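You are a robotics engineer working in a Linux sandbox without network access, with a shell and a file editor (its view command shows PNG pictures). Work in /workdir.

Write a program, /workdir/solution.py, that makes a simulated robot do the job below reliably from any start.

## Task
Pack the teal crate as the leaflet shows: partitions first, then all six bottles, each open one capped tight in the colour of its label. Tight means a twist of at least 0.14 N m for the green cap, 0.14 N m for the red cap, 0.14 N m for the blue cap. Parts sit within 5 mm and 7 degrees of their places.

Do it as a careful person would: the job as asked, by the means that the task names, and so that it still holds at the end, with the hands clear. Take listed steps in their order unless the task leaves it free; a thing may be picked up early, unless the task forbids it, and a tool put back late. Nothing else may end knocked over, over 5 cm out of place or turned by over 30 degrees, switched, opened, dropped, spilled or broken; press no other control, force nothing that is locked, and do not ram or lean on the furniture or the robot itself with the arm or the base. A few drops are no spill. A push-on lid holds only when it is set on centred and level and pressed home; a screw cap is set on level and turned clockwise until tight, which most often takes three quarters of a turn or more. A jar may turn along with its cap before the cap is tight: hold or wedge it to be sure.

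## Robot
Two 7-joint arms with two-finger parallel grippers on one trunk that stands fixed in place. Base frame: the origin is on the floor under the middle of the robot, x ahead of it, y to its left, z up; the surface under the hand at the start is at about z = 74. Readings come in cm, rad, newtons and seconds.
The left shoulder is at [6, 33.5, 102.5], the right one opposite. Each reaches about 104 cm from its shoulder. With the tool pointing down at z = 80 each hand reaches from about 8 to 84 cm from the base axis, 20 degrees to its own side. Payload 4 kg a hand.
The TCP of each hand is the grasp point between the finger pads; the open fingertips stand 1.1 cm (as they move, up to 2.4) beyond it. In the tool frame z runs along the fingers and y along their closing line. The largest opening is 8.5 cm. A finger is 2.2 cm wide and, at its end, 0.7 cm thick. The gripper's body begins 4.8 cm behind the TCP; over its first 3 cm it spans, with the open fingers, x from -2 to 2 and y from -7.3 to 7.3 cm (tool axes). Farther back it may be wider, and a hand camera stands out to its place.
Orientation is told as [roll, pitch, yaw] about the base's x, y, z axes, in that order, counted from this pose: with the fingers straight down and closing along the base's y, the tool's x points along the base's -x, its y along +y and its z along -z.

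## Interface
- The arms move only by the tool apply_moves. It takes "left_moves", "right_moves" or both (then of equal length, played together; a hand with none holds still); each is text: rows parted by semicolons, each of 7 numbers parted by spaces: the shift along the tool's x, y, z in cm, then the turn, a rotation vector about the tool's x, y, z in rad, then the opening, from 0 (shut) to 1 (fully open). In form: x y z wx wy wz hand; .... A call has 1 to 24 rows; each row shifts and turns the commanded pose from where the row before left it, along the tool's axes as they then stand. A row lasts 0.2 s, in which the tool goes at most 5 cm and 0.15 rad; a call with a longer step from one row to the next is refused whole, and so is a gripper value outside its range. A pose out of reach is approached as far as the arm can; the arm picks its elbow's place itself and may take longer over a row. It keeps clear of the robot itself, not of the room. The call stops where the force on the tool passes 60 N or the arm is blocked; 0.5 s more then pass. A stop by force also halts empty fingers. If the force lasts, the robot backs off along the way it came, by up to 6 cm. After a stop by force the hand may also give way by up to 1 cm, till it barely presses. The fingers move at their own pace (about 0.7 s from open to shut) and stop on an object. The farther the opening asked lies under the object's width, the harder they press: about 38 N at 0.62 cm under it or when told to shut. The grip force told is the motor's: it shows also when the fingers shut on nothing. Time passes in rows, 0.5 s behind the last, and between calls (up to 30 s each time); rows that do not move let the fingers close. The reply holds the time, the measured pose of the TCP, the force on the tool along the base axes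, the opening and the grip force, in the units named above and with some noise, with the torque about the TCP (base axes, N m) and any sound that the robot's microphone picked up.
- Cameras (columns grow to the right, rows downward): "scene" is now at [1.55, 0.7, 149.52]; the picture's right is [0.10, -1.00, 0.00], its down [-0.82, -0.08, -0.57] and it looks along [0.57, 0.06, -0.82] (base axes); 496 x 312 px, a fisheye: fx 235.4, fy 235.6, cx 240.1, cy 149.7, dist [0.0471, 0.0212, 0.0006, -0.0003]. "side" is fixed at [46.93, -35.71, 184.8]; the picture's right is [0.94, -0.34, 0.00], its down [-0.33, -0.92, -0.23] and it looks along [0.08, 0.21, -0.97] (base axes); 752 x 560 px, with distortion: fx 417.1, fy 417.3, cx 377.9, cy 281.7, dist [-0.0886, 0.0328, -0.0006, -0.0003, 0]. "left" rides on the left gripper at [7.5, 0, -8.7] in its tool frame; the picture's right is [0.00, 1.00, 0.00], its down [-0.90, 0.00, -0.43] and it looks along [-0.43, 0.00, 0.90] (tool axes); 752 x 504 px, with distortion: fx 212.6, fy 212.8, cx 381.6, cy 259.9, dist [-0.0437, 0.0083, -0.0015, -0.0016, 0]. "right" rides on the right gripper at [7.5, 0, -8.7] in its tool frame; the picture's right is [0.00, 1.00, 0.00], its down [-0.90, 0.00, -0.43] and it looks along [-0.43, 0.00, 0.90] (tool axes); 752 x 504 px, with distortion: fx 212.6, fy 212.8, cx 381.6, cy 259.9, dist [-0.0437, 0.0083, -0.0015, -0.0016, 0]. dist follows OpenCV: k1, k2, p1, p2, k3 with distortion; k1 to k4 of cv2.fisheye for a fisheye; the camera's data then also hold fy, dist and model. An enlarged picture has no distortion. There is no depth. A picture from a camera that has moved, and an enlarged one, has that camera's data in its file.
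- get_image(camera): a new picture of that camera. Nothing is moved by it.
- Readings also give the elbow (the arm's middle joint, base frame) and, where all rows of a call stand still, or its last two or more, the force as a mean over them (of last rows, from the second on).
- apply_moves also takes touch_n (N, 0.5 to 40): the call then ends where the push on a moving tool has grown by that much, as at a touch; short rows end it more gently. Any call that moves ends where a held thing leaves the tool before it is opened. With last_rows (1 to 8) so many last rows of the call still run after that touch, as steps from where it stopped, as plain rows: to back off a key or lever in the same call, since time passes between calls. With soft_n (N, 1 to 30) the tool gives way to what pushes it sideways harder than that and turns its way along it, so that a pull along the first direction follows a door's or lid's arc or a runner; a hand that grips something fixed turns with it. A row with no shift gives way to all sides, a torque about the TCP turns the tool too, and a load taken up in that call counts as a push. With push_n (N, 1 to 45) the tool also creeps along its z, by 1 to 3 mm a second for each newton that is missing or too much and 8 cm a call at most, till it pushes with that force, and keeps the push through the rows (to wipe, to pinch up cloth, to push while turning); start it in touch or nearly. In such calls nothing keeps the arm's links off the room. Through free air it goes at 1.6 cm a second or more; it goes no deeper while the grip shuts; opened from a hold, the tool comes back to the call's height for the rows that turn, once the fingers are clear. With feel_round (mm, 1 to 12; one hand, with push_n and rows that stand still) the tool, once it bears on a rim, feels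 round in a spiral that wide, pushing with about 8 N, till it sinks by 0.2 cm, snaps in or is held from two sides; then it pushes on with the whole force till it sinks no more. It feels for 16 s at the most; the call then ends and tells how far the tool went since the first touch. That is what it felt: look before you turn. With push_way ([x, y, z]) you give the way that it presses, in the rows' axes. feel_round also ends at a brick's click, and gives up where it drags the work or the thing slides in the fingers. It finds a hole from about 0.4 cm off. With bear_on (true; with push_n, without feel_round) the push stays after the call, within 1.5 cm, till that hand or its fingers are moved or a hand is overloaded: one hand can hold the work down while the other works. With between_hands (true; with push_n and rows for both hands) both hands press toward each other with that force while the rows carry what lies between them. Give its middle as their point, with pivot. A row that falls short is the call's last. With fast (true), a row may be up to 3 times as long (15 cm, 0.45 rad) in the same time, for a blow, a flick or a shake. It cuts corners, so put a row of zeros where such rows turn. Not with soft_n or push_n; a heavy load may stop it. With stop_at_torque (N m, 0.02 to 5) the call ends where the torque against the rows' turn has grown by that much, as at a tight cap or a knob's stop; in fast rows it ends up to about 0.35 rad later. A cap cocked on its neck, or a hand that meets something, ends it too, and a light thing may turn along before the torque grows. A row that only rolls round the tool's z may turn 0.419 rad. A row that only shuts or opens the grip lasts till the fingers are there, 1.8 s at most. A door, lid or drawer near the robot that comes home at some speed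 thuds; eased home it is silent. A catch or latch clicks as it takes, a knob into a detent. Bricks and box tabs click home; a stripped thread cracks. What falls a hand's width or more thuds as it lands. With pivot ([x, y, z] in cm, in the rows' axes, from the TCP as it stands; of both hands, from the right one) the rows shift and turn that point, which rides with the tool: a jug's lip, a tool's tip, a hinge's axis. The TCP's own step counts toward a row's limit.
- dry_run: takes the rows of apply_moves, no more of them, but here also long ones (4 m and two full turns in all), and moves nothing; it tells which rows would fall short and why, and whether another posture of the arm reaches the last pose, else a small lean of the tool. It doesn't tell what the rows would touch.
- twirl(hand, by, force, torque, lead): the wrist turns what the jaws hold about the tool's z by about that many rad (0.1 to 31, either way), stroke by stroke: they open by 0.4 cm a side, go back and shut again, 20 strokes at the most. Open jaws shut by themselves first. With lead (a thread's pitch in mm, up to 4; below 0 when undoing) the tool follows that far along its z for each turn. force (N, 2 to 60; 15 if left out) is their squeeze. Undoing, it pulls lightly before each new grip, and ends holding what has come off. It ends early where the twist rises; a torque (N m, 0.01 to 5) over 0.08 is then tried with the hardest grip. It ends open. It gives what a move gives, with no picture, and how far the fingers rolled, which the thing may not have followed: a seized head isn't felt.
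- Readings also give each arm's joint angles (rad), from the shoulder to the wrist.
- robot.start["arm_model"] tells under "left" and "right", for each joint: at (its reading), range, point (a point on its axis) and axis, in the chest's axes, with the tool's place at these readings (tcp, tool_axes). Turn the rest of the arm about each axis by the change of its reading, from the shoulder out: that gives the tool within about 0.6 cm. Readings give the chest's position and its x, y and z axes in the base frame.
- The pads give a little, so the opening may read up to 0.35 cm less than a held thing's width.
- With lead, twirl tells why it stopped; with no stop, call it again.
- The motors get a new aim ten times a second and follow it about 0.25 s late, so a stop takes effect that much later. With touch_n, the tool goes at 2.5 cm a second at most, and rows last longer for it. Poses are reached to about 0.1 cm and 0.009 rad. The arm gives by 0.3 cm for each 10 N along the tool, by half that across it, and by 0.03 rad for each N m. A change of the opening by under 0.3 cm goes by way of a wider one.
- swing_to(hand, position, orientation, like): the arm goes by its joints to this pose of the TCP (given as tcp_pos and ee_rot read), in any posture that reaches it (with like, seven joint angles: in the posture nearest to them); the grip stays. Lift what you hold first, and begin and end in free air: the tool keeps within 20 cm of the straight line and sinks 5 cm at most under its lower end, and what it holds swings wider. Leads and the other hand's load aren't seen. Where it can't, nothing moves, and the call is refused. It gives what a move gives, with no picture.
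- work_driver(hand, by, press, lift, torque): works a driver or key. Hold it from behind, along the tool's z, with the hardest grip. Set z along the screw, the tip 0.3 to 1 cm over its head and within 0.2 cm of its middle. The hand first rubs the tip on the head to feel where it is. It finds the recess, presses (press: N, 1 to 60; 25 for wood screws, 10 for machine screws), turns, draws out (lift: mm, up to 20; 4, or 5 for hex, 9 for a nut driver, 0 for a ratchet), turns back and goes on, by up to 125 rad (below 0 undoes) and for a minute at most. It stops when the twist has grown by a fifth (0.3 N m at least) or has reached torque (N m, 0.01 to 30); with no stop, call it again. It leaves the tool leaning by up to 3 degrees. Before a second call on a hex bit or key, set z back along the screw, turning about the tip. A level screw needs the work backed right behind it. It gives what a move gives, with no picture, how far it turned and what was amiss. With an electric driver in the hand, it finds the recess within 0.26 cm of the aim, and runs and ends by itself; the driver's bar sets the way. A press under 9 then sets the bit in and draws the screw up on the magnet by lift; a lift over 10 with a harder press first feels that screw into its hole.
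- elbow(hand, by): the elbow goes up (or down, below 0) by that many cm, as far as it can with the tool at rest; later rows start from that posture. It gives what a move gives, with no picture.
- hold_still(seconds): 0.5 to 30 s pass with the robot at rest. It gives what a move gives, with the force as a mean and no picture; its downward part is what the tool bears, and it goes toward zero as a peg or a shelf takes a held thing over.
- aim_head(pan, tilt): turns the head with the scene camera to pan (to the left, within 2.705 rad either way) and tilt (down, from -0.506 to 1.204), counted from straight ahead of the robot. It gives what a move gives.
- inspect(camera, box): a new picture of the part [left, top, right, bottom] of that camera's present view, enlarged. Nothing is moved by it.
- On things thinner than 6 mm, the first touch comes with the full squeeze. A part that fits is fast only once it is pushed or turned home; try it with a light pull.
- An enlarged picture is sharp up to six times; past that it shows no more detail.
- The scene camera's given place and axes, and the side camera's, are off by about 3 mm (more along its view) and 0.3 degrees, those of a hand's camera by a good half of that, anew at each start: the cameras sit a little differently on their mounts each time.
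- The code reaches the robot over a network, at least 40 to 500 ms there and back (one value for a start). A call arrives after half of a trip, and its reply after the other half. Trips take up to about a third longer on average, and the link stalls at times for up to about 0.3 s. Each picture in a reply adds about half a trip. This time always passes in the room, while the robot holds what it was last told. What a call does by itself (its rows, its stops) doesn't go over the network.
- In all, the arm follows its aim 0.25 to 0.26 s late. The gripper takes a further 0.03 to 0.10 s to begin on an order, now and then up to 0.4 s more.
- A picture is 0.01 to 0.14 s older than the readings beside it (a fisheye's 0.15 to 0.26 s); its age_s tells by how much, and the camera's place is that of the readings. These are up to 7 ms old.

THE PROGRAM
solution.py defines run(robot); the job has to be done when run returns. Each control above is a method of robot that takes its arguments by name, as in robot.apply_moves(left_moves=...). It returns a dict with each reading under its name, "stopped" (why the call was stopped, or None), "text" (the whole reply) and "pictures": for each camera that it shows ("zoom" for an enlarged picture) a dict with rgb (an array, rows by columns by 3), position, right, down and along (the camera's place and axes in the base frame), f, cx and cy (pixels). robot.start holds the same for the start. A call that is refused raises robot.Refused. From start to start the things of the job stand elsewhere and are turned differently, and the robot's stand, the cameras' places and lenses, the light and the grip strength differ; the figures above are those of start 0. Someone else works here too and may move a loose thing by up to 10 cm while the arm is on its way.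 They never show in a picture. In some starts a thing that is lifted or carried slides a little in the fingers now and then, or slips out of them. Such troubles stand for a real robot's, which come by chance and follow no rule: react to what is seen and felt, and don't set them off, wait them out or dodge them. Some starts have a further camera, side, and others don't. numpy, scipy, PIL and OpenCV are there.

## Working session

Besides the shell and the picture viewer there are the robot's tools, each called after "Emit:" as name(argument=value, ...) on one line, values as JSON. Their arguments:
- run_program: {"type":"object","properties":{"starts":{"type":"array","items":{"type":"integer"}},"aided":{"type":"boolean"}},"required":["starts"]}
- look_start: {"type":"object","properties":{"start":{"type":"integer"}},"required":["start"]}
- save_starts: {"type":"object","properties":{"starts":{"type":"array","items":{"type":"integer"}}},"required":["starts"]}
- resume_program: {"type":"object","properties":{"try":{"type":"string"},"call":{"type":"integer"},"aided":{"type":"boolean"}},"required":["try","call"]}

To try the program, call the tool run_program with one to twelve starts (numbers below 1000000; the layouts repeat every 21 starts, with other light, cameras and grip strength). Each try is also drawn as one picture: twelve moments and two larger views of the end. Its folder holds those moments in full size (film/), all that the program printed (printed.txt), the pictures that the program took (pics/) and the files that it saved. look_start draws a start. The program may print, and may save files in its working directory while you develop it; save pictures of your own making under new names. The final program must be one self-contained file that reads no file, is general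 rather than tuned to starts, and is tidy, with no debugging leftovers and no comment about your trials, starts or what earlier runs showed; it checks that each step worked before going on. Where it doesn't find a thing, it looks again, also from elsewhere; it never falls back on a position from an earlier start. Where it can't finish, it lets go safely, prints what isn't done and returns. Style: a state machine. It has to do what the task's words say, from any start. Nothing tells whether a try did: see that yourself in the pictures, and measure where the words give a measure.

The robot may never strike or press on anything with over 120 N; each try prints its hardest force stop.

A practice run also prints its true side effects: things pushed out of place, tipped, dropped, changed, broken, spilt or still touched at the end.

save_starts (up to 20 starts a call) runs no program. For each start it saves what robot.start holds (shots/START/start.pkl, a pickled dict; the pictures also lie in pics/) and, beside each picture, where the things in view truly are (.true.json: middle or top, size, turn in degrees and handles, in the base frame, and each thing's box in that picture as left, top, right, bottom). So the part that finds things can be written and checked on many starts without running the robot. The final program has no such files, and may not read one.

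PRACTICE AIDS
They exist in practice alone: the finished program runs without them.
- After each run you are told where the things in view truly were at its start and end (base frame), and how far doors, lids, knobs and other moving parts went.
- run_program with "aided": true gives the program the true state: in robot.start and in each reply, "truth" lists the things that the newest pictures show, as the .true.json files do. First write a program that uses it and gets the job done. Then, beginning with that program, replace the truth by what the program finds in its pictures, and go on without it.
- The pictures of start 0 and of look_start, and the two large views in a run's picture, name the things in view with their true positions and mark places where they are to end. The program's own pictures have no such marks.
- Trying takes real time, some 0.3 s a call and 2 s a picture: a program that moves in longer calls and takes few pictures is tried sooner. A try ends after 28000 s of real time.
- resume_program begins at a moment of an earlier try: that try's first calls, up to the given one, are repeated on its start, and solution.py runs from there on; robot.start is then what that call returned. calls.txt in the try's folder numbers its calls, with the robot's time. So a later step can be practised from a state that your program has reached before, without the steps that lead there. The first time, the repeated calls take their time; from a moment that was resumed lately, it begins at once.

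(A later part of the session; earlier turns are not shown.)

```bash
cd /workdir && cat src/3b_eyes.py
```

```text
def ring_middle(picture, point):
    """Where, near the point, lies the middle of the rings that a bottle's mouth shows from straight above."""
    offsets = np.arange(-0.6, 0.61, 0.03)
    middles = point + grid(offsets, offsets, [0])
    rings = np.array([ring(radius, 0, 28) for radius in np.arange(0.7, 1.7, 0.035)])
    colours = picture.read(cv2.GaussianBlur(picture.rgb, None, 1.5), middles[:, None, None] + rings)[0]
    steps = np.tanh(15 * np.diff(colours, axis=1)).mean(2)
    return middles[(steps ** 2).sum((1, 2)).argmax()]


# The least score with which a thing counts as found, the same where it is expected and seen steeply from above,
# and how far from a frame its outline is looked for.
SURE = {"leaflet": 0.15, "crate": 0.3, "holder": 0.2, "plate": 0.3, "bottle": 0.14, "cap": 0.22}
LIKELY = {"crate": 0.2, "holder": 0.2, "plate": 0.15, "bottle": 0.055, "cap": 0.16}
SPREAD = {"leaflet": (0.6, 0.6, 0, 0, 0, 0.04), "crate": (0.6, 0.6, 0, 0, 0, 0.06), "holder": (0.6, 0.6, 0, 0, 0, 0.06),
          "plate": (0.3, 0.1, 0, 0, 0, 0.005), "bottle": (0.4, 0.4, 0, 0, 0, 0), "cap": (0.4, 0.4, 0, 0, 0, 0)}
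SEATED = 0.42                   # the least score with which a partition counts as down in the crate
WORKSPACE = (38, 94), (-64, 58)


def places(thing, reach=None):
    """Frames on the table, all over it or within reach of the thing, so close together that none is missed."""
    step = 1.2 if thing.round else 2.0
    if reach is None:
        xs, ys = (np.arange(*span, step) for span in WORKSPACE)
    else:
        xs, ys = thing.position[:2, None] + step * np.arange(-(reach // step), reach // step + 1)
    yaw = -np.pi / 2 if thing.frame is None else pose_of(thing.frame)[5]
    x, y, yaw = grid(xs, ys, [0] if thing.round else yaw + np.arange(-6, 6) * np.pi / 12).T
    return at(x, y, TABLE, yaw=yaw)


class Eyes:
    """Takes the pictures and keeps the things' frames up to date."""

    def __init__(self, robot, arms, things):
        self.robot, self.arms, self.things = robot, {arm.name: arm for arm in arms}, things
        self.lenses = dict(robot.start["pictures"])
        self.mounts = {arm.name: np.linalg.inv(frame(arm.pose)) @ camera_frame(self.lenses[arm.name]) for arm in arms}
        self.corrections = {arm.name: np.eye(4) for arm in arms}
        self.head_shift = np.zeros(3)
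        self.table_colours = {}
        robot.aim_head(pan=0.0, tilt=0.9)
        self.lenses["scene"] = robot.get_image(camera="scene")["pictures"]["scene"]

    # Pictures

    def box(self, camera, points):
        """The part of a camera's view in which the points lie."""
        lens, arm = self.lenses[camera], self.arms.get(camera)
        local = carried(np.linalg.inv(frame(arm.pose) @ self.mounts[camera] if arm else camera_frame(lens)), points)
        radius = np.minimum(np.arctan2(norm(local[:, :2]), local[:, 2]), 1.2)
        if lens.get("model") != "fisheye":
            radius = np.tan(radius)
        radius *= 1 + lens["dist"][0] * radius ** 2 + lens["dist"][1] * radius ** 4
        pixels = local[:, :2] * (lens["f"] * radius / norm(local[:, :2]))[:, None] + (lens["cx"], lens["cy"])
        size = np.array(lens["rgb"].shape[1::-1]) - 1
        low = np.clip(pixels.min(0), 0, size - 40)
        return [int(value) for value in (*low, *np.clip(pixels.max(0), low + 40, size))]

    def robot_solids(self, camera):
        """The parts of the robot that may be in a camera's way."""
        solids, cube = [], grid(*[(-6, 6)] * 3)
        for name, arm in self.arms.items():
            solids += [carried(frame(arm.pose), grid(*box) * (1, side, 1))
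                       for box in hand_boxes(arm.width)[:4 if name == camera else None] for side in (1, -1)]
            if name != camera:
                solids += [point + cube for point in arm.links(arm.joints)]
        return solids

    def picture(self, camera, points):
        """An enlarged picture of the points, with its colours relative to the table's."""
        arm = self.arms.get(camera)
        data = (arm or self.arms["left"]).call("inspect", camera=camera, box=self.box(camera, points))["pictures"]["zoom"]
        place = camera_frame(data)
        if arm:
            mount = self.mounts[camera]
            place[:3, 3] = arm.pose[:3] + place[:3, :3] @ mount[:3, :3].T @ mount[:3, 3]
            place = place @ self.corrections[camera]
        else:
            place[:3, 3] += self.head_shift
        picture = Picture(data, place, self.robot_solids(camera))
        colour = picture.table_colour()
        if colour is not None:
            self.table_colours[camera] = colour
        picture.rgb /= self.table_colours.get(camera, 170.0)
        return picture

    def overview(self, camera, ys=WORKSPACE[1]):
        return self.picture(camera, grid(np.linspace(*WORKSPACE[0], 5), np.linspace(*ys, 7), (TABLE, CLEAR)))

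    def head_views(self):
        return [self.overview("scene", ys) for ys in ((WORKSPACE[1][0], 6), (-10, WORKSPACE[1][1]))]

    def mask(self, pictures, thing):
        """Marks what the other things hide of the given one."""
        solids, lookalikes = [], []
        for other in self.things:
            if other.frame is None or other is thing or other.bottle and other.packed:
                continue
            if other is not thing.bottle or not thing.packed:
                (lookalikes if other.colour == thing.colour else solids).extend(other.solids())
        for picture in pictures:
            picture.hide_behind(solids, lookalikes)

    # Calibration

    def calibrate_hand(self, arm, pictures, crate):
        """Finds how the hand's camera sits on its mount, from pictures of the crate from several sides."""
        def place(change, picture):
            return picture.camera @ np.linalg.inv(picture.camera @ frame(change[6:])) @ crate.frame @ frame(change[:6])

        self.mask(pictures, crate)
        fit = align(crate.pieces(), pictures, place, [0.3, 0.3, 0, 0, 0, 0.015] + [0.17] * 3 + [0.003] * 3)
        if fit.quality < 0.6:
            raise Trouble(f"its pictures from the {arm.name} hand do not agree")
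        self.corrections[arm.name] = self.corrections[arm.name] @ frame(fit.change[6:])
        self.put(crate, crate.frame @ frame(fit.change[:6]))

    def calibrate_head(self, crate):
        pictures = [self.picture("scene", crate.surroundings(8))]
        self.mask(pictures, crate)
        seen = seek(crate.pieces(), pictures, places(crate, 2), SPREAD["crate"])
        if seen.score > SURE["crate"]:
            self.head_shift += crate.position - seen.frame[:3, 3]

    # Finding things

    def put(self, thing, place):
        """Notes a thing's new frame; what stands in it has moved along."""
        for part in self.things:
            if part.base is thing and part.frame is not None:
                part.frame = place @ np.linalg.inv(thing.frame) @ part.frame
        thing.frame = place

    def find(self, thing, pictures, frames, least=SURE):
        """Looks for the thing near the given frames. Tells whether it is there."""
        self.mask(pictures, thing)
        return self.accept(thing, seek(thing.pieces(), pictures, frames, SPREAD[thing.kind]), least[thing.kind])

    def accept(self, thing, seen, least):
        if seen.score > least:
            self.put(thing, seen.frame)
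        return seen.score > least

    def find_tumbled(self, thing, pictures, points):
        """Looks for a part that may lie any way round, at the given points. Tells whether it is there."""
        self.mask(pictures, thing)
        if not self.accept(thing, seek_tumbled(thing, pictures, points), 1.2 * SURE[thing.kind]):
            return False
        ways = sorted((thing.frame, thing.frame @ at(z=thing.height, roll=np.pi)), key=lambda way: -way[2, 2])
        if thing.kind == "cap":
            thing.frame = ways[int(unevenness(pictures, carried(ways[0], thing.plain_patch())) > 0.22)]
        elif thing.kind == "plate":
            thing.frame = min(ways, key=lambda way: slottedness(pictures, thing, way))
        thing.rest()
        return True

    def find_plates(self, pictures, holder):
        """Looks for the missing partitions, the long one first, in those grooves of the holder that are free."""
        def best(plate, groove):
            room = 9.6 - plate.length / 2
            x, y = grid(np.arange(-room, room, 0.2), groove + np.arange(-0.6, 0.7, 0.2)).T
            return seek(plate.pieces(), pictures, holder.frame @ at(x, y, GROOVE_FLOOR), SPREAD["plate"])

        taken = np.array([np.linalg.solve(holder.frame, thing.frame)[1, 3]
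                          for thing in self.things if thing.base is holder])
        plates = [thing for thing in self.things if thing.kind == "plate" and thing.frame is None]
        for plate in plates:
            plate.base = holder
        self.mask(pictures, plates[0])
        shorts = {groove: best(plates[-1], groove) for groove in GROOVES if (abs(taken - groove) > 1.5).all()}
        for plate in plates:
            seen = {groove: best(plate, groove) for groove in shorts}
            groove = max(seen, key=lambda groove: seen[groove].score)
            if self.accept(plate, seen[groove], max(SURE["plate"], 0.7 * shorts[groove].score)):
                del shorts[groove]
            else:
                plate.lose()

    def locate(self, arm, thing):
        """Looks closely at a thing where it is thought to be, if need be with the head too. Tells whether it is there."""
        in_holder, pictures = thing.base and not thing.packed, []
        for camera in (arm.name, "scene"):
            pictures.append(self.picture(camera, thing.base.surroundings(2) if in_holder else thing.surroundings(2.5)))
            if in_holder and not self.find(thing.base, pictures, places(thing.base, 2), LIKELY):
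                continue
            self.mask(pictures, thing)
            pieces, fallen = thing.pieces(), thing.fallen
            spread, pivot = (np.repeat((0.3, 0.03), 3), thing.middle) if fallen else (np.array(SPREAD[thing.kind]), None)
            seen = [sight(pieces, pictures, thing.frame, share * spread, pivot)
                    for share in (0.5, 1.2, 3.0)[:3 if fallen else 1 + thing.round]]
            if thing.base is None and not fallen:
                seen.append(seek(pieces, pictures, places(thing, 2.5), spread))
            least = SEATED if thing.kind == "plate" and thing.packed else LIKELY[thing.kind]
            if self.accept(thing, max(seen, key=lambda sighting: sighting.score), least):
                if fallen:
                    thing.rest()
                return True
        return False

    def locate_mouth(self, arm, bottle):
        """Finds the mouth of an open bottle that stands right under the hand's camera."""
        mouth = bottle.position + (0, 0, 13.0)
        bottle.frame = at(*ring_middle(self.picture(arm.name, mouth + ring(3, 0)), mouth) - (0, 0, 13.0))

    def refresh(self, arm):
        """Looks over the table and follows the loose things that have been moved. Tells whether there were any."""
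        pictures, moved = [self.overview("scene"), self.overview(arm.name)], False
        for thing in self.things:
            if thing.frame is not None and thing.base is None and thing is not arm.load and not thing.fallen:
                self.mask(pictures, thing)
                before, frames = thing.frame, places(thing, 12)
                here, *around = colour_scores(thing.pieces(), np.vstack([before[None], frames]), pictures)
                gone = here < 0.8 * max(around) and (thing.kind != "cap" or here < 0.2)
                if gone and self.find(thing, pictures, frames):
                    moved |= distance(before, thing.frame) > 1
        return moved

    def in_hand(self, arm, hold):
        """The hand's frame in that of its load, as seen. A partition shows only its edge to the hand that holds it."""
        load, hand = arm.load, frame(arm.pose)
        cameras, swing = (self.lenses.keys() - {"side"}, 0.08) if load.kind == "plate" else ([arm.name], 0.02)
        pictures = [self.picture(camera, load.surroundings(2)) for camera in sorted(cameras)]
        self.mask(pictures, load)
        seen = sight(load.pieces(), pictures, hand @ np.linalg.inv(hold), (0.15, 0.03, 0.5, 0, swing, 0),
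                     hand @ at(z=-1.4))
        return np.linalg.inv(seen.frame) @ hand
```

```bash
cd /workdir && cat src/4_plan.py
```

```text
# ---------------------------------------------------------------------------------------------- planning

YAWS = np.arange(24) * TURN / 24
WIDE = {"plate": 2.6, "bottle": 6.0, "cap": 5.4}        # opening with which a thing is approached
SKIM = {"plate": 9.0, "bottle": 3.0, "cap": 2.5}      # how high over the bare table a thing is carried
STRIDE = 2.0                                            # from one pose to the next on its way
SLACK = 0.75                                            # how much wider than a thing the fingers let go of it
SHOULDER_WIDTH, SHOULDER_HEIGHT = 3.45, 11.14           # where a bottle is held against the twist of its cap


def holds_of(thing):
    """Ways to hold a thing, as frames of the hand in the thing's frame, and what speaks against each."""
    tips = fingertips(thing.width)
    if thing.kind == "plate":
        offsets = (0.0,) if thing.length > 3 * PITCH - 1 else (-PITCH / 2, PITCH / 2)
        offset, lean = grid(offsets, np.radians((0, -15, 15, -28, 28, -40, 40))).T
        pinch = at(x=offset, z=PLATE_HEIGHT - 1.9 + 1.6 * abs(lean), pitch=-lean)
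    elif thing.kind == "bottle":
        lean = np.radians((0, 10, 18, 26, 34, 42, 50))
        pinch = at(z=12.9 + 0.9 * lean, pitch=-lean)
    else:
        lean = np.radians((0, -8, 8, -16, 16, -24, 24, -32))
        pinch = at(z=0.3 + 1.1 * np.sin(abs(lean)) + 0.8 * np.cos(lean), pitch=-lean)
    return pinch @ at(z=tips - 0.8), 4 * lean ** 2 + 0.5 * abs(lean)


def stands_of(thing, base, may_tip):
    """The frames that are as good as the given one for the thing, and what speaks against each."""
    if thing.kind != "plate":
        return at(*base[:3, 3], yaw=YAWS), np.zeros(len(YAWS))
    yaw, tip = grid((0, np.pi), (0, -0.05, 0.05, -0.1, 0.1, -0.15, 0.15, -0.2, 0.2) if may_tip else [0]).T
    return base @ at(z=0.7, roll=tip, yaw=yaw) @ at(z=-0.7), 60 * tip ** 2 + 80 * np.maximum(abs(tip) - 0.1, 0)


def crowding(poses, opening, obstacles):
    gaps = clearance(poses, opening, obstacles)
    return np.where(gaps > 0, 4 * np.maximum(1 - gaps, 0) ** 2, np.inf)


def descents(arm, stands, holds, rise):
    """For each stand and hold: the hand's pose aloft over the stand, a given rise above it, and at it."""
    low = arm.unwound(pose_of(stands @ holds).reshape(-1, 6))
    near = low.copy()
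    near[:, :3] += rise * np.broadcast_to(stands, (stands @ holds).shape)[..., :3, 2].reshape(-1, 3)
    return np.stack([arm.aloft(near, 10 - rise), near, low], 1)


def rate_descents(arm, routes, opening, obstacles, joints=None):
    postures, cost = arm.rehearse(routes, joints)
    possible = np.isfinite(cost)
    if possible.any():
        low, above = routes[possible, -1], routes[possible, -2]
        cost[possible] += np.max([crowding(poses, opening, obstacles) for poses in (low, (low + above) / 2, above)], 0)
    return postures, cost


def pick_routes(arm, thing, stands, holds):
    routes = descents(arm, stands, holds, rise=4.2)
    if thing.kind == "plate":
        routes[:, 1] = arm.eased(routes[:, 1], reach=72.0)
    return routes


def place_routes(arm, thing, seats, holds):
    return descents(arm, seats, holds, rise=entry_height(thing) + 0.6)


def entry_height(thing):
    """How far above its seat a thing comes into the crate or onto its bottle."""
    return 14.0 - CAP_HOME if thing.kind == "cap" else CRATE_RIM - CRATE_FLOOR


def strokes(yaws, cost, limit=3.0):
    """For poses round a cap: how many steps a hand can turn clockwise from each, and their mean cost."""
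    order = np.argsort(yaws)
    counts, total = np.zeros(len(yaws), int), np.array(cost)
    for before, index in zip(order, order[1:]):
        if max(cost[before], cost[index]) < cost.min() + limit:
            counts[index], total[index] = counts[before] + 1, total[before] + cost[index]
    return counts, total / (counts + 1)


def rate_places(arm, thing, routes, obstacles, joints=None):
    """The cost of each route to a seat, for one hold; a cap also needs room to be turned."""
    cost = rate_descents(arm, routes, thing.width + SLACK, obstacles, joints)[1]
    if thing.kind == "cap":
        for part in np.split(np.arange(len(routes)), len(routes) // len(YAWS)):
            counts, mean = strokes(routes[part, -1, 5], cost[part])
            cost[part] = np.where(counts >= 3, mean + 8 / np.maximum(counts, 1), np.inf)
    return cost


@dataclass
class Grasp:
    cost: float
    arm: Arm
    hold: np.ndarray            # the hand in the frame of the thing
    width: float                # of the thing between the fingers
    opening: float              # with which they come
    route: np.ndarray           # poses on the way to the thing, the last of them round it
    joints: np.ndarray          # the posture at the first of them


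def cheapest(plans):
    return min((plan for plan in plans if plan and np.isfinite(plan.cost)), key=lambda plan: plan.cost, default=None)


def plan_transfer(arms, thing, seat, things):
    """The best hand and grasp to bring a thing from where it is to the seat, or None."""
    holds, hold_cost = holds_of(thing)
    stands, stand_cost = stands_of(thing, thing.frame, may_tip=True)
    seats = stands_of(thing, seat, may_tip=False)[0]
    plans = []
    for arm in arms:
        picks = pick_routes(arm, thing, stands[None], holds[:, None])
        pick_cost = rate_descents(arm, picks, WIDE[thing.kind], skins(things, thing))[1].reshape(len(holds), -1)
        pick_cost += stand_cost
        if np.isinf(pick_cost).all():
            continue
        places = place_routes(arm, thing, seats[None], holds[:, None])
        place_cost = rate_places(arm, thing, places, skins(things, thing, thing.bottle)).reshape(len(holds), -1)
        picks, places = picks.reshape(len(holds), -1, 3, 6), places.reshape(len(holds), -1, 3, 6)
        total = (hold_cost[:, None, None] + pick_cost[:, :, None] + place_cost[:, None]
                 + 0.08 * abs(picks[:, :, None, 2, 5] - places[:, None, :, 2, 5]))
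        hold, stand, place = np.unravel_index(np.argsort(total, axis=None)[:60], total.shape)
        postures, strain = arm.rehearse(np.hstack([picks[hold, stand][:, (0, 1, 2, 1, 0)], places[hold, place]]))
        cost = total[hold, stand, place] + strain
        best = cost.argmin()
        plans.append(Grasp(cost[best], arm, holds[hold[best]], thing.width, WIDE[thing.kind],
                           picks[hold[best], stand[best]], postures[best, 0]))
    return cheapest(plans)


def relief(things, margin, points):
    """How high over the table the things stand within the margin round each of the points."""
    def cells(spots):
        return np.int32(np.rint(2 * spots[..., :2])) + np.int32((0, 200))

    heights, size = np.zeros((400, 400), np.float32), 1 + 2 * int(2 * margin)
    for skin in sorted((thing.skin() for thing in things), key=lambda skin: skin[:, 2].max()):
        cv2.fillConvexPoly(heights, cv2.convexHull(cells(skin)), skin[:, 2].max() - TABLE)
    heights = cv2.dilate(heights, cv2.getStructuringElement(cv2.MORPH_ELLIPSE, (size, size)))
    return heights[cells(points)[..., 1], cells(points)[..., 0]]


def way_round(arm, goal, things):
    """The corners of a short way for the arm's load to the goal that leads over as few things as it can."""
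    start = arm.load.position[:2]
    nodes = grid(np.arange(44, 82, 3), np.arange(-54, 50, 3))
    reach = max(norm([start, goal] - arm.shoulder[:2]).max(), 66)
    nodes = nodes[(norm(nodes - start) + norm(nodes - goal) < norm(goal - start) + 22)
                  & (norm(nodes - arm.shoulder[:2]) < reach + 1)]
    nodes = np.vstack([start, goal, nodes])
    legs = nodes - nodes[:, None]
    passed = nodes[:, None, None] + np.linspace(0, 1, 40)[:, None] * legs[:, :, None]
    cost = norm(legs) * (1 + relief(things, 4 + 0.3 * arm.load.length, passed).mean(2)) + 2
    onward, corners = dijkstra(cost, indices=1, return_predecessors=True)[1], [0]
    while corners[-1] != 1:
        corners.append(onward[corners[-1]])
    return nodes[corners]


def way_over(arm, corners, yaw, obstacles):
    """Poses that carry the arm's load along the corners and to the yaw, and its height over the table in each.

    The load stays low wherever it can, so that it comes to no harm if it slips.
    """
    load = arm.load
    x, y = np.vstack([corners[:1]] + [np.linspace(start, end, int(norm(end - start) / STRIDE) + 2)[1:]
                                      for start, end in zip(corners, corners[1:])]).T
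    yaws = np.linspace(arm.aim[5], yaw, len(x))

    def poses():
        result = pose_of(at(x, y, TABLE + heights, yaw=yaws - pose_of(arm.hold)[5]) @ arm.hold)
        result[:, 5] = yaws + wrapped(result[:, 5] - yaws)
        return arm.eased(result, reach=72.7)

    around = carried(np.linalg.inv(at(x, y, TABLE, yaw=yaws)), obstacles)
    near = np.hypot(np.maximum(abs(around[..., 0]) - load.length / 2, 0), around[..., 1]) < (1.6 if load.length else 3.3)
    heights = np.maximum((near * (around[..., 2] + (2.2 if load.length else 1.5))).max(1), SKIM[load.kind])
    cramped = heights < CLEAR - TABLE
    while cramped.any():
        cramped[cramped] = clearance(poses()[cramped], load.width, obstacles) < 1.0
        heights += 2 * cramped
        cramped &= heights < CLEAR - TABLE
    heights = ndimage.grey_closing(ndimage.maximum_filter1d(heights, 3), 5)
    return poses(), heights


def plan_carry(arm, route, things):
    """Poses that bring the arm's load over the end of the route, with its heights, or None if the arm cannot."""
    others = [thing for thing in things if thing.frame is not None and thing is not arm.load]
    corners = way_round(arm, (frame(route[-1]) @ np.linalg.inv(arm.hold))[:2, 3], others)
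    for corners in (corners, corners[[0, -1]]):
        poses, heights = way_over(arm, corners, route[-1, 5], skins(others))
        if np.isfinite(arm.rehearse(np.vstack([poses[::2], poses[-1:], route[1:]])[None], arm.joints)[1][0]):
            return poses, heights
    return None


def plan_delivery(arm, seat, things):
    """The best route that sets the arm's load on the seat, and the poses and heights on the way there."""
    load = arm.load
    routes = place_routes(arm, load, stands_of(load, seat, may_tip=False)[0], arm.hold)
    cost = rate_places(arm, load, routes, skins(things, load, load.bottle), arm.joints)
    cost += 0.08 * abs(routes[:, 2, 5] - arm.aim[5])
    for best in np.argsort(cost)[:min(4, np.isfinite(cost).sum())]:
        way = plan_carry(arm, routes[best], things)
        if way:
            return routes[best], *way
    raise Trouble("the hand cannot bring it to its place")


def lookout(arm, point, turn, height, back=0.0):
    """A pose over the point; with a turn of 0 the camera is on the side of the shoulder, with pi beyond the point."""
    out = point[:2] - arm.shoulder[:2]
    yaw = np.arctan2(out[1], out[0]) + turn
    spot = point[:2] - 2 * out / norm(out) - back * np.array([np.cos(yaw), np.sin(yaw)])
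    return arm.eased(np.array([*spot, TABLE + height, 0, 0, yaw]))


def over_mouth(arm, bottle, camera):
    """A pose, at the arm's present yaw, that puts the camera (a point in the hand's frame) over the bottle."""
    pose = np.array([*bottle.position + (0, 0, 19.5), 0, 0, arm.aim[5]])
    for _ in range(3):
        pose[:2] += bottle.position[:2] - carried(frame(arm.eased(pose)), camera[None])[0, :2]
    return arm.eased(pose)


def about_axis(pose, point, angles):
    """The pose turned by each of the angles about the upright axis through the point."""
    angles = np.asarray(angles, float)
    result = pose_of(at(*point, yaw=angles) @ at(*-np.asarray(point)) @ frame(pose))
    result[..., 5] = pose[5] + angles
    return result


def steps(first, last):
    """Angles from one to the other, a row apart."""
    return np.linspace(first, last, int(abs(last - first) / 0.13) + 2)[1:]


def free_turn(arm, point, way, obstacles):
    """How far the hand can turn from where it is, the given way round the upright axis through the point."""
    arc = about_axis(arm.aim, point, way * YAWS[1:])
    routes = arc[np.minimum.outer(*[np.arange(len(arc))] * 2)]
    cost = rate_descents(arm, routes, 2 * CAP_RADIUS + SLACK, obstacles, arm.joints)[1]
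    return way * YAWS[1] * np.cumprod(cost < 5).sum()


def closeness(candidates, other):
    """What speaks against each set of link points for being near those of the other arm."""
    apart = norm(candidates[:, :, None] - other).min((1, 2))
    return np.where(apart > 12, 0.1 * np.maximum(17 - apart, 0) ** 2, np.inf)


@dataclass
class Tightening:
    cost: float
    holder: Arm
    holder_route: np.ndarray    # poses high beside the bottle, beside it, and round its shoulder
    holder_joints: np.ndarray
    turner: Arm
    turner_route: np.ndarray    # poses high above the cap, just above it, and round it where a stroke begins
    turner_joints: np.ndarray
    stroke: float


def side_routes(arm, foot, outwards):
    """Routes that take a bottle in the crate by its shoulder from outside, and what speaks against each."""
    skew, lean, upturned = grid((0, -0.2, 0.2, -0.5, 0.5, -0.85, 0.85, -1.2, 1.2), np.radians((82, 75)), (0, 1)).T
    heading = np.arctan2(-outwards[1], -outwards[0]) + skew
    back = -4.5 * np.column_stack([np.cos(heading), np.sin(heading), np.zeros((len(heading), 4))])
    low = arm.unwound(pose_of(at(*foot[:2], foot[2] + SHOULDER_HEIGHT, pitch=lean * (2 * upturned - 1),
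                                 yaw=heading + np.pi * upturned) @ at(z=1.8)))
    high = lifted(low + back, 12.5)
    high[:, 4] *= 0.6
    from_behind = 20 * np.maximum(-np.cos(heading) - 0.2, 0)
    return np.stack([high, low + back, low], 1), abs(skew) + upturned + from_behind


def plan_tightening(arms, cap, foot, outwards, obstacles):
    """The best way for one hand to hold the bottle at the foot from the side while the other turns its cap."""
    holds, hold_cost = holds_of(cap)
    plans = []
    for holder, turner in itertools.permutations(arms):
        sides, side_cost = side_routes(holder, foot, outwards)
        side_postures, strain = rate_descents(holder, sides, SHOULDER_WIDTH + 1.0, obstacles)
        side_links = holder.links(side_postures)
        side_cost += strain + closeness(side_links.reshape(len(sides), -1, 3), turner.links(turner.rest_joints))
        tops = pick_routes(turner, cap, at(*foot[:2], foot[2] + CAP_HOME + 0.2, yaw=YAWS)[None], holds[:, None])
        top_postures, top_cost = rate_descents(turner, tops, cap.width + SLACK, obstacles)
        top_cost += np.repeat(hold_cost, len(YAWS))
        possible = np.isfinite(top_cost)
        for side in np.argsort(side_cost)[:4]:
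            if np.isinf(side_cost[side]) or not possible.any():
                break
            hand = carried(frame(sides[side, 2]), hand_skin(SHOULDER_WIDTH))
            cost = top_cost + closeness(turner.links(top_postures[:, 2]), side_links[side, 2])
            cost[possible] += crowding(tops[possible, 2], cap.width + SLACK, hand)
            for part, count in itertools.product(np.split(np.arange(len(tops)), len(holds)), (2, 3, 4)):
                order = part[np.argsort(tops[part, 2, 5])]
                worst = np.lib.stride_tricks.sliding_window_view(cost[order], count + 1).max(1)
                top = order[worst.argmin() + count]
                plans.append(Tightening(side_cost[side] + worst.min() + 3 / count,
                                        holder, sides[side], side_postures[side, 0],
                                        turner, tops[top], top_postures[top, 0], count * YAWS[1]))
    return cheapest(plans)
```

```bash
cd /workdir && cat src/4b_rescue.py
```

```text
# -------------------------------------------------------------------------- planning for what has fallen

GAPE = 1.4                      # how much wider than a fallen thing the fingers come
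STEEPEST = np.radians(63)       # how far a hand may lean down at the table


@dataclass
class Rescue:
    cost: float
    pick: Grasp
    landing: Grasp              # the hand that brings the thing upright, to the table or to its seat
    giving: Grasp = None        # both hands in mid-air, if the thing has to pass from one to the other
    taking: Grasp = None


def all_holds(thing):
    """All sorts of holds on a thing: for each sort the width, the hand's frames in the thing's, and how insecure each is."""
    if thing.kind == "plate":
        offsets = (0, -PITCH / 2, PITCH / 2, 1.5 - thing.length / 2, thing.length / 2 - 1.5)
        x, z, pitch, flip = grid(offsets, (1.6, 4.4), YAWS, (0, np.pi)).T
        tips = [(thing.width, at(x, 0, z, pitch=pitch) @ at(z=-0.8, yaw=flip), 0 * x)]
        x, face, depth, lean, flip = grid(offsets, (-1, 1), (0.3, 0.7, 1.3), (0, -0.35, 0.35), (0, np.pi)).T
        tips += [(PLATE_HEIGHT - 0.15, at(x, 0, PLATE_HEIGHT / 2, roll=face * np.pi / 2)
                  @ at(z=1.1 * np.sin(abs(lean)) - depth, pitch=lean, yaw=flip), (1 + 3 * abs(lean)) / depth - 1)]
    else:
        pitch, yaw = grid(YAWS, np.arctan2(*thing.frame[2, 1::-1]) + YAWS[::2]).T
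        spots = ((thing.width, 13.3, 0.8), (4.5, 6.5, 1.2)) if thing.kind == "bottle" else (
            (thing.width, 0.8, 0.1), (thing.width, 0.8, 0.5))
        tips = [(width, at(z=z, pitch=pitch, yaw=yaw) @ at(z=-depth), 0 * yaw) for width, z, depth in spots]
    return [(width, frames @ at(z=fingertips(width)), risk) for width, frames, risk in tips]


def lean_of(hands):
    return np.arccos(np.clip(hands[..., 2, 2], -1, 1))


def off_centre(place, thing, holds):
    """What speaks against each hold for the twist that the thing's weight has on it."""
    return 0.04 * norm((place @ holds)[..., :2, 3] - (place @ at(z=thing.height / 2))[:2, 3]) ** 2


def plan_picks(arms, thing, things):
    """The best ways to take the thing as it lies; they vary after failures, so that a try is not just repeated."""
    picks, random = [], np.random.default_rng(thing.failures)
    for arm, (width, holds, risk) in itertools.product(arms, all_holds(thing)):
        lowest = carried(thing.frame @ holds, hand_skin(width, spacing=100))[..., 2].min(1)
        possible = (lean_of(thing.frame @ holds) < STEEPEST) & (lowest > TABLE - 0.2)
        holds = holds[possible]
        if len(holds):
            routes = descents(arm, thing.frame @ holds, np.eye(4), rise=4.5)
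            postures, cost = rate_descents(arm, routes, width + GAPE, skins(things))
            cost += risk[possible] + 2 * lean_of(thing.frame @ holds) ** 2 + off_centre(thing.frame, thing, holds)
            cost += np.where(lean_of(holds) < STEEPEST, lean_of(holds) ** 2, 5)
            cost += random.uniform(0, max(thing.failures - 1, 0) / 2, len(cost))
            picks += [Grasp(cost[index], arm, holds[index], width, width + GAPE, routes[index], postures[index, 0])
                      for index in np.argsort(cost)[:10] if np.isfinite(cost[index])]
    return sorted(picks, key=lambda pick: pick.cost)


def plan_landing(arm, thing, hold, width, seat, things):
    """The best way to bring a partition that is held so to its seat, or anything else to a bare spot of the table."""
    obstacles = skins(things, thing)
    if thing.round:
        spots = grid(np.arange(47, 68, 3), np.arange(-40, 36, 3))
        room = np.minimum(norm(spots[:, None] - obstacles[:, :2]).min(1), 11)
        spot = spots[(norm(spots - (54, 14 * arm.side)) - 8 * room).argmin()]
        routes = descents(arm, at(*spot, TABLE, yaw=YAWS), hold, rise=3.0)
    else:
        routes = place_routes(arm, thing, stands_of(thing, seat, may_tip=False)[0], hold)
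    postures, cost = rate_descents(arm, routes, width + SLACK, obstacles)
    best = cost.argmin()
    cost = cost[best] + off_centre(np.eye(4), thing, hold) * 3 + 2 * lean_of(hold) ** 2
    return Grasp(cost, arm, hold, width, width + GAPE, routes[best], postures[best, 0])


def second_holds(thing, pick):
    """The best holds from above, with their widths, that keep clear of the thing and of the hand that has it."""
    far_up = at(z=2 * OVERHEAD)
    first = np.vstack([carried(far_up @ pick.hold @ at(z=back), hand_skin(opening, spacing=0.7))
                       for back, opening in ((0, pick.width), (0, pick.opening), (2, pick.opening), (5, pick.opening))])
    obstacles = np.vstack([first, carried(far_up @ np.linalg.inv(thing.frame), thing.skin())])
    width, holds, _ = all_holds(thing)[thing.kind == "cap"]
    holds = holds[lean_of(holds) < 0.8]
    cost = 3 * off_centre(np.eye(4), thing, holds) + 2 * lean_of(holds) ** 2
    cost += np.max([crowding(pose_of(far_up @ holds @ at(z=back)), width + GAPE, obstacles) for back in (0, 2, 5)], 0)
    return [(cost[index], holds[index], width) for index in np.argsort(cost)[:5] if np.isfinite(cost[index])]


def plan_meeting(thing, pick, landing, things):
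    """Where in mid-air the thing best passes from the hand that picks it up to the one that lands it."""
    random = np.random.default_rng(thing.failures)
    spots = at(*random.uniform((44, -8, OVERHEAD), (58, 8, OVERHEAD + 3), (4000, 3)).T)
    spots[:, :3, :3] = Rotation.random(len(spots), random).as_matrix()
    spots = spots @ at(z=-thing.height / 2)
    cost = np.zeros(len(spots))
    for grasp in (pick, landing):
        poses = pose_of(spots @ grasp.hold)
        cost += 2 * norm((spots @ grasp.hold)[:, :3, 2] - (-0.3, 0.75 * grasp.arm.side, 0.6)) ** 2
        cost[(abs(poses[:, 3]) > 2) | (abs(poses[:, 4]) > 1.2)] = np.inf
    likely = np.argsort(cost)[:150]
    cost, ways = cost[likely], []
    for grasp in (pick, landing):
        routes = descents(grasp.arm, spots[likely] @ grasp.hold, np.eye(4), rise=9.0)[:, 1:]
        postures, strain = rate_descents(grasp.arm, routes, grasp.opening, skins(things, thing))
        links = grasp.arm.links(postures)
        cost += strain + np.where(links[..., 2].min((1, 2)) > CLEAR + 8, 0, np.inf)
        ways.append((routes, postures, links[:, 1]))
    cost += [closeness(one[None], other)[0] for one, other in zip(ways[0][2], ways[1][2])]
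    best = cost.argmin()
    return [replace(grasp, cost=cost[best], route=routes[best], joints=postures[best, 0])
            for grasp, (routes, postures, _) in zip((pick, landing), ways)]


def plan_rescue(arms, thing, seat, things):
    """The best way to get the thing upright, with one hand or else with both, or None."""
    picks, plans = plan_picks(arms, thing, things), []
    for pick in [pick for pick in picks if lean_of(pick.hold) < STEEPEST][:12]:
        landing = plan_landing(pick.arm, thing, pick.hold, pick.width, seat, things)
        plans.append(Rescue(pick.cost + landing.cost, pick, landing))
    for pick in picks:
        if cheapest(plans) and cheapest(plans).cost < pick.cost + 8:
            break
        other = arms[pick.arm is arms[0]]
        landing = cheapest(replace(landing, cost=landing.cost + cost) for cost, hold, width in second_holds(thing, pick)
                           for landing in [plan_landing(other, thing, hold, width, seat, things)])
        if landing:
            giving, taking = plan_meeting(thing, pick, landing, things)
            plans.append(Rescue(pick.cost + landing.cost + giving.cost / 2 + 3, pick, landing, giving, taking))
    return cheapest(plans)


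@dataclass
class Shove:
    cost: float
    arm: Arm
    route: np.ndarray           # poses aloft, just above where the fingers set on, there, and where they end
    joints: np.ndarray
    on_top: bool                # whether they drag the thing from above rather than push it from behind


def prospect(arms, thing, shift, things):
    """What speaks against the thing as it would lie on the table after the shift."""
    moved = replace(thing)
    if thing.kind == "plate":
        moved.frame = at(*thing.middle[:3, 3], roll=np.pi / 2, yaw=pose_of(thing.frame)[5]) @ at(z=-thing.height / 2)
    moved.frame = at(*shift, TABLE - moved.skin()[:, 2].min()) @ moved.frame
    picks = plan_picks(arms, moved, [moved if other is thing else other for other in things])
    far = min(norm(moved.middle[:2, 3] - arm.shoulder[:2]) for arm in arms)
    return min(picks[0].cost if picks else 20, 20) + max(far - 66, 0) / 2 + max(48 - moved.middle[0, 3], 0) * 3


def free_shifts(thing, things):
    """Shifts along the table by which the thing runs into no other one farther than it is already."""
    skin, others = thing.skin(), [other for other in things if other.frame is not None and other is not thing]
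    for way in at(yaw=pose_of(thing.frame)[5] + YAWS)[:, :2, 0]:
        heights = relief(others, 0.5, skin[:, :2] + np.outer(np.arange(14), way)[:, None])
        overlaps = np.maximum(heights + TABLE - skin[:, 2].min() - 0.3, 0).mean(1)
        yield from (length * way for length in (4, 8, 13) if overlaps[:length + 1].max() < overlaps[0] + 0.05)


def finger_spots(thing, shift):
    """Where fingertips may set on to shift the thing: frames, what speaks against each, and which lie on it."""
    heading = np.arctan2(shift[1], shift[0])
    aside, level = grid((0, -1.2, 1.2), (0.05, HOLDER_TOP + 0.05)).T
    lines = at(*thing.middle[:2, 3], TABLE + level, yaw=heading) @ at(y=aside)
    ahead, across, above = np.moveaxis(carried(np.linalg.inv(lines), thing.skin()), 2, 0)
    struck = (abs(across) < 0.9) & (above > 0.1)
    spots = [(line @ at(x=behind - 2.2), 2 + abs(offset), False) for line, behind, offset, hits
             in zip(lines, np.where(struck, ahead, 0).min(1), aside, struck.any(1)) if hits]
    if thing.kind == "plate" and abs(thing.frame[2, 1]) > 0.9:
        offsets = grid((0, -2, 2), [0], (0, -1.8, 1.8))
        points = carried(thing.middle, offsets)
        spots += [(at(*point, yaw=heading) @ at(z=0.3), cost, True)
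                  for point, cost in zip(points, norm(offsets) + 6 * (points[:, 2] - points[:, 2].min()))]
    return map(np.array, zip(*spots))


def plan_shove(arms, thing, things):
    """The best way to push or drag the thing with shut fingers to where it can be taken, or None."""
    obstacles, plans = skins(things, thing), []
    pitch, yaw = grid((0, -0.4, 0.4), YAWS[::3]).T
    hands = at(z=1.1 * np.sin(abs(pitch)), pitch=pitch, yaw=yaw) @ at(z=fingertips(0))
    goals = [(prospect(arms, thing, shift, things) + norm(shift) / 4, shift) for shift in free_shifts(thing, things)]
    for goal_cost, shift in sorted(goals, key=lambda goal: goal[0]):
        if cheapest(plans) and cheapest(plans).cost < goal_cost + 2:
            break
        spots, spot_cost, on_top = finger_spots(thing, shift)
        way = np.outer(np.where(on_top, 1, 1 + 1.5 / norm(shift)), (*shift, 0, 0, 0, 0)).repeat(len(hands), 0)
        for arm in arms:
            routes = descents(arm, spots[:, None], hands, rise=4.0)
            postures, cost = rate_descents(arm, routes, 0, obstacles)
            pushes = routes[:, 2:] + way[:, None] * [[0.3], [1]]
            cost += rate_descents(arm, pushes, 0, obstacles)[1] + (spot_cost[:, None] + abs(pitch)).ravel()
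            best = cost.argmin()
            plans.append(Shove(goal_cost + cost[best], arm, np.vstack([routes[best], pushes[best, 1]]),
                               postures[best, 0], on_top[best // len(hands)]))
    return cheapest(plans)
```

```bash
cd /workdir && sed -n 1,300p src/5_job.py
```

```text
# --------------------------------------------------------------------------------------------------- job

TRIES = 10                      # for each thing
SNUG = 0.29                     # N m: the twist at which a cap counts as tight, well over the 0.14 asked for
NOTABLE = {"plate": 0.35, "bottle": 0.3, "cap": 0.12}        # a slide in the fingers that is more than noise
FEELERS = ((0, 0), (0, 0), (1, 0), (-1, 0), (0, 1), (0, -1), (2, 0), (-2, 0))       # offsets to try after a bump
LOOKOUTS = ((52, 14), (50, 42), (70, 30), (66, 4))          # spots for the left hand to search from


def shifted(route, before, after):
    """The route moved along with a thing whose frame has changed."""
    result = pose_of(after @ np.linalg.inv(before) @ frame(route))
    result[..., 5] = route[..., 5] + wrapped(result[..., 5] - route[..., 5])
    return result


class Packer:
    """The state machine: each state is a method that does one step, checks it and returns the next state."""

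    def __init__(self, robot):
        readings = dict(robot.start)
        self.arms = [Arm(robot, name, readings) for name in ("left", "right")]
        self.crate, self.holder = Thing("crate", "crate", "teal"), Thing("partition holder", "holder", "wood")
        self.parts = parts_list()
        self.things = [Thing("leaflet", "leaflet", "paper"), self.crate] + self.parts + [self.holder]
        self.eyes = Eyes(robot, self.arms, self.things)
        self.thing, self.arm = self.crate, self.arms[0]     # what is being worked on, and by which arm
        self.plan = self.rescue = self.route = self.first_sight = None
        self.bumps = 0

    def run(self):
        state = self.survey
        for _ in range(600):
            try:
                state = state()
            except Exception as trouble:
                print(f"Trouble with the {self.thing.name}: {trouble}")
                self.thing.failures += 1
                state = self.recover
            if state is None or self.thing.failures >= TRIES:
                break
        self.finish()

    # Moving about

    def other(self, arm):
        return self.arms[arm is self.arms[0]]

    def nearer_arm(self, thing):
        return min(self.arms, key=lambda arm: norm(thing.position - arm.shoulder))

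    def travel(self, arm, pose, joints=None):
        """Takes an empty hand to the pose by a swing high over the table."""
        high = arm.aloft(pose)
        joints = arm.posture(high) if joints is None else joints
        if arm.aim[2] < ALOFT - 1:
            arm.go(arm.aloft(arm.aim))
        between = pose_of(arm.chain(np.linspace(arm.joints, joints, 12)[1:-1])[0])
        if clearance(between, arm.opening, skins(self.things)).min() < 1:
            arm.swing(arm.rest, arm.rest_joints)
        arm.swing(high, joints)
        if pose[2] < high[2] - 0.1:
            arm.go(arm.near_aim(pose))

    def park(self, arm):
        if norm(arm.aim - arm.rest) > 0.1:
            self.travel(arm, arm.rest, arm.rest_joints)
        if arm.opening < FULL_OPENING:
            arm.grip(FULL_OPENING)

    def look_down_on(self, thing, turn=1.5):
        """Brings the nearer hand over the thing, for a clear view of it."""
        arm = self.arm = self.nearer_arm(thing)
        self.park(self.other(arm))
        self.travel(arm, lookout(arm, thing.position, (arm.side * turn) % TURN, 26))
        arm.grip(FULL_OPENING)
        return arm

    def withdraw(self, arm):
        """Lets go and takes the hand straight out from between the things."""
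        arm.load, arm.aim = None, arm.pose
        if arm.aim[2] < ALOFT - 1:
            arm.grip(min(arm.width + SLACK, FULL_OPENING))
            arm.aim, wrist = arm.pose, frame(arm.pose)[:3, 2]
            if wrist[2] < 0.4:
                arm.go(arm.aim + (*4.5 * wrist[:2], 0, 0, 0, 0), pace=0.8)
            arm.go(lifted(arm.aim, 3), arm.aloft(arm.aim, 4), pace=(0.8, 2.5))
        arm.grip(FULL_OPENING)

    def put_down(self, arm):
        """Swings the load over the end of its grasp's route, and lowers it there until it touches."""
        arm.move(arm.overhead(arm.aim))
        arm.swing(arm.overhead(arm.grasp.route[0]), arm.grasp.joints)
        high, near, low = arm.near_aim(arm.grasp.route)
        arm.go(high)
        if not arm.move(near, pace=0.5, touch_n=4):
            arm.move(lifted(low, -0.5), pace=0.25, touch_n=3)

    def back_off(self, grasp):
        """Takes a hand away from a thing that the other one holds."""
        arm = grasp.arm
        arm.load = None
        arm.grip(grasp.opening)
        arm.go(arm.near_aim(grasp.route[0]), pace=0.8)
        self.park(arm)

    # Looking

    def locate(self, thing, arm=None):
        """Finds a thing close to where it is thought to be. Tells its frame before."""
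        before = thing.frame
        if not self.eyes.locate(arm or self.arm, thing):
            raise Trouble(f"the {thing.name} is not where it was")
        if thing.bottle and thing.packed:
            thing.bottle.frame = at(*thing.position[:2], thing.bottle.position[2])
        return before

    def views(self):
        """Sets of pictures of the whole table: first with the hands out of the way, then from more and more spots."""
        for arm in self.arms:
            self.park(arm)
        pictures = self.eyes.head_views() + [self.eyes.overview(arm.name) for arm in self.arms]
        yield pictures
        for (x, y), arm in itertools.product(LOOKOUTS, self.arms):
            self.park(self.other(arm))
            self.travel(arm, lookout(arm, np.array([x, y * arm.side]), np.pi + 1.6 * arm.side, 36))
            pictures = pictures[-2:] + [self.eyes.overview(arm.name)]
            yield pictures

    def close_ups(self, thing, points):
        """Pictures of the points round a thing, from those of three sides that a hand can get to."""
        arm = self.arm = self.nearer_arm(thing)
        self.park(self.other(arm))
        pictures = []
        for turn in (0.9, 3.0, 5.2)[::-arm.side]:
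            with contextlib.suppress(Trouble):
                self.travel(arm, lookout(arm, points.mean(0), turn, 25, back=5))
                pictures.append(self.eyes.picture(arm.name, points))
        return pictures

    def search(self, wanted):
        """Looks for all that stands on the table, for as long as a wanted thing is missing. Tells what is missing."""
        missing = [thing for thing in self.things if thing.kind != "plate" and not thing.packed]
        for pictures in self.views():
            missing = [thing for thing in missing if not self.eyes.find(thing, pictures, places(thing))]
            if not set(missing) & set(wanted):
                break
        return missing

    def seat(self):
        """Where the present thing belongs."""
        if self.thing.bottle:
            return at(*self.thing.bottle.position) @ at(z=CAP_HOME)
        return self.crate.frame @ self.thing.seat

    def check_load(self):
        """Checks that the load is still in the fingers, and follows it where it has slid."""
        arm = self.arm
        if not arm.holding:
            raise Trouble("it slipped out of the fingers")
        slide = self.eyes.in_hand(arm, arm.grasp.hold) @ np.linalg.inv(self.first_sight)
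        slid = norm(carried(slide, arm.load.ends) - arm.load.ends).max()
        arm.hold = slide @ arm.grasp.hold if slid > NOTABLE[arm.load.kind] else arm.grasp.hold
        arm.load.frame = frame(arm.pose) @ np.linalg.inv(arm.hold)

    # States that prepare the job

    def survey(self):
        """Looks over the table for the crate."""
        if self.crate in self.search([self.crate]):
            raise Trouble("it is nowhere to be seen")
        return self.calibrate

    def calibrate(self):
        """Learns how the cameras sit on their mounts, from views of the crate from several sides."""
        for arm in self.arms:
            pictures = []
            for turn, height in ((0.7, 28), (2.2, 19), (4.1, 28), (5.6, 19))[::-arm.side]:
                self.travel(arm, lookout(arm, self.crate.position, turn, height))
                if not pictures:
                    self.locate(self.crate, arm)
                pictures.append(self.eyes.picture(arm.name, self.crate.surroundings(1.5)))
            self.eyes.calibrate_hand(arm, pictures, self.crate)
            self.park(arm)
        self.eyes.calibrate_head(self.crate)
        return self.choose_side

    def choose_side(self):
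        """The crate is alike both ways round: the open bottles go to the side where the hands can tighten them."""
        def cost(side):
            model = [Thing("crate", "crate", "teal", frame=side)] + parts_list()
            for part in model[1:]:
                part.frame, part.capped = side @ part.seat, True
            fixed = [thing for thing in model + self.things[:1] if thing.kind != "cap"]
            plans = [plan_tightening(self.arms, cap, cap.bottle.position, -side[:3, 1], skins(fixed, cap.bottle))
                     for cap in model if cap.kind == "cap"]
            return sum(plan.cost if plan else 100 for plan in plans)

        self.search([thing for thing in self.things if thing.kind not in ("leaflet", "plate")])
        sides = [side for side in (self.crate.frame, self.crate.frame @ at(yaw=np.pi)) if side[0, 1] > -0.5]
        self.crate.frame = min(sides, key=cost) if len(sides) > 1 else sides[0]
        return self.choose_part

    def choose_part(self):
        """Takes the parts in the leaflet's order, and then the caps that are still to be tightened."""
        for self.thing in self.parts:
            if self.thing.round and self.thing.frame is None and not self.thing.failures:
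                return self.find_fallen
        for self.thing in self.parts:
            if self.thing.frame is None:
                return self.find_partitions if self.thing.kind == "plate" else self.find_fallen
            if not self.thing.packed:
                return self.approach
        for self.thing in self.parts:
            if self.thing.kind == "cap" and not self.thing.tight:
                return self.hold_bottle
        return self.inspect_work

    def find_partitions(self):
        """Finds from above how the holder is turned and which partition stands in which groove."""
        if self.holder.frame is None:
            raise Trouble("its holder is nowhere to be seen")
        arm = self.look_down_on(self.holder, 1.5 + 0.7 * (self.thing.failures % 3))
        pictures = [self.eyes.picture(arm.name, self.holder.surroundings(7))]
        if not self.eyes.find(self.holder, pictures, places(self.holder, 6)):
            raise Trouble("its holder is not where it was")
        self.eyes.find_plates([self.eyes.picture(arm.name, self.holder.surroundings(3))], self.holder)
        return self.find_fallen if self.thing.frame is None else self.approach

    # States that bring a part to its place

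    def approach(self):
        """Brings a hand over the thing and looks whether it is still there."""
        thing, before = self.thing, self.thing.frame
        direct = None if thing.fallen else plan_transfer(self.arms, thing, self.seat(), self.things)
        self.rescue = None if direct else plan_rescue(self.arms, thing, self.seat(), self.things)
        if not direct and not self.rescue:
            return self.shove
        plan = self.plan = direct or self.rescue.pick
        arm = self.arm = plan.arm
        self.park(self.other(arm))
        self.travel(arm, plan.route[0], plan.joints)
        if self.eyes.refresh(arm):
            return self.approach
        if not thing.fallen:
            self.locate(thing)
        if distance(before, thing.frame) > 1.5:
            return self.approach
        plan.route = arm.near_aim(shifted(plan.route, before, thing.frame))
        return self.grasp

    def grasp(self):
        """Looks once more from just above the thing, then goes down round it and shuts the fingers."""
        arm, thing, plan = self.arm, self.thing, self.plan
        arm.go(plan.route[1], opening=plan.opening)
        before = self.locate(thing)
        if distance(before, thing.frame) > 1:
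            return self.approach
        plan.route = shifted(plan.route, before, thing.frame)
        arm.go(plan.route[1])
        if arm.move(plan.route[2], pace=0.35, touch_n=4):
            raise Trouble("the fingers met something on the way down")
        arm.settle(plan.route[2])
        thing.base, self.bumps = None, 0
        arm.take(thing, plan)
        return self.lift_fallen if self.rescue else self.lift

    def lift(self):
        """Notes how the thing looks in the fingers, and lifts it off."""
        arm, (_, near, low) = self.arm, self.plan.route
        arm.wait()
        self.first_sight = self.eyes.in_hand(arm, arm.hold) if self.thing.round else arm.hold
        arm.go(near if self.thing.kind == "plate" else lifted(low, SKIM[self.thing.kind]), pace=0.6)
        return self.carry

    def carry(self):
        """Carries the thing a stretch of its way, and looks ahead before the next one."""
        arm = self.arm
        if self.thing.round or not arm.holding:
            self.check_load()
        self.eyes.refresh(arm)
        self.route, poses, heights = plan_delivery(arm, self.seat(), self.things)
        stops = [index for index in range(4, min(10, len(poses) - 5)) if heights[index:index + 2].max() < 4]
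        arm.go(*poses[:stops[-1] + 1 if stops else None], pace=STRIDE + 0.1)
        return self.carry if stops else self.line_up

    def line_up(self):
        """Looks where exactly the thing's place is, and brings it right over that."""
        arm, thing, seat, hover = self.arm, self.thing, self.seat(), self.arm.aim
        goal = frame(self.route[2]) @ np.linalg.inv(arm.hold)
        self.check_load()
        if not self.eyes.locate(arm, self.crate) and not self.eyes.refresh(arm):
            raise Trouble("the crate is not where it was")
        if distance(seat, self.seat()) > 1.2:
            return self.carry
        if thing.kind == "cap":
            arm.go(lifted(hover, 2), over_mouth(arm, thing.bottle, self.eyes.mounts[arm.name][:3, 3]), pace=2)
            self.eyes.locate_mouth(arm, thing.bottle)
            arm.go(lifted(hover, 2), hover, pace=2)
```

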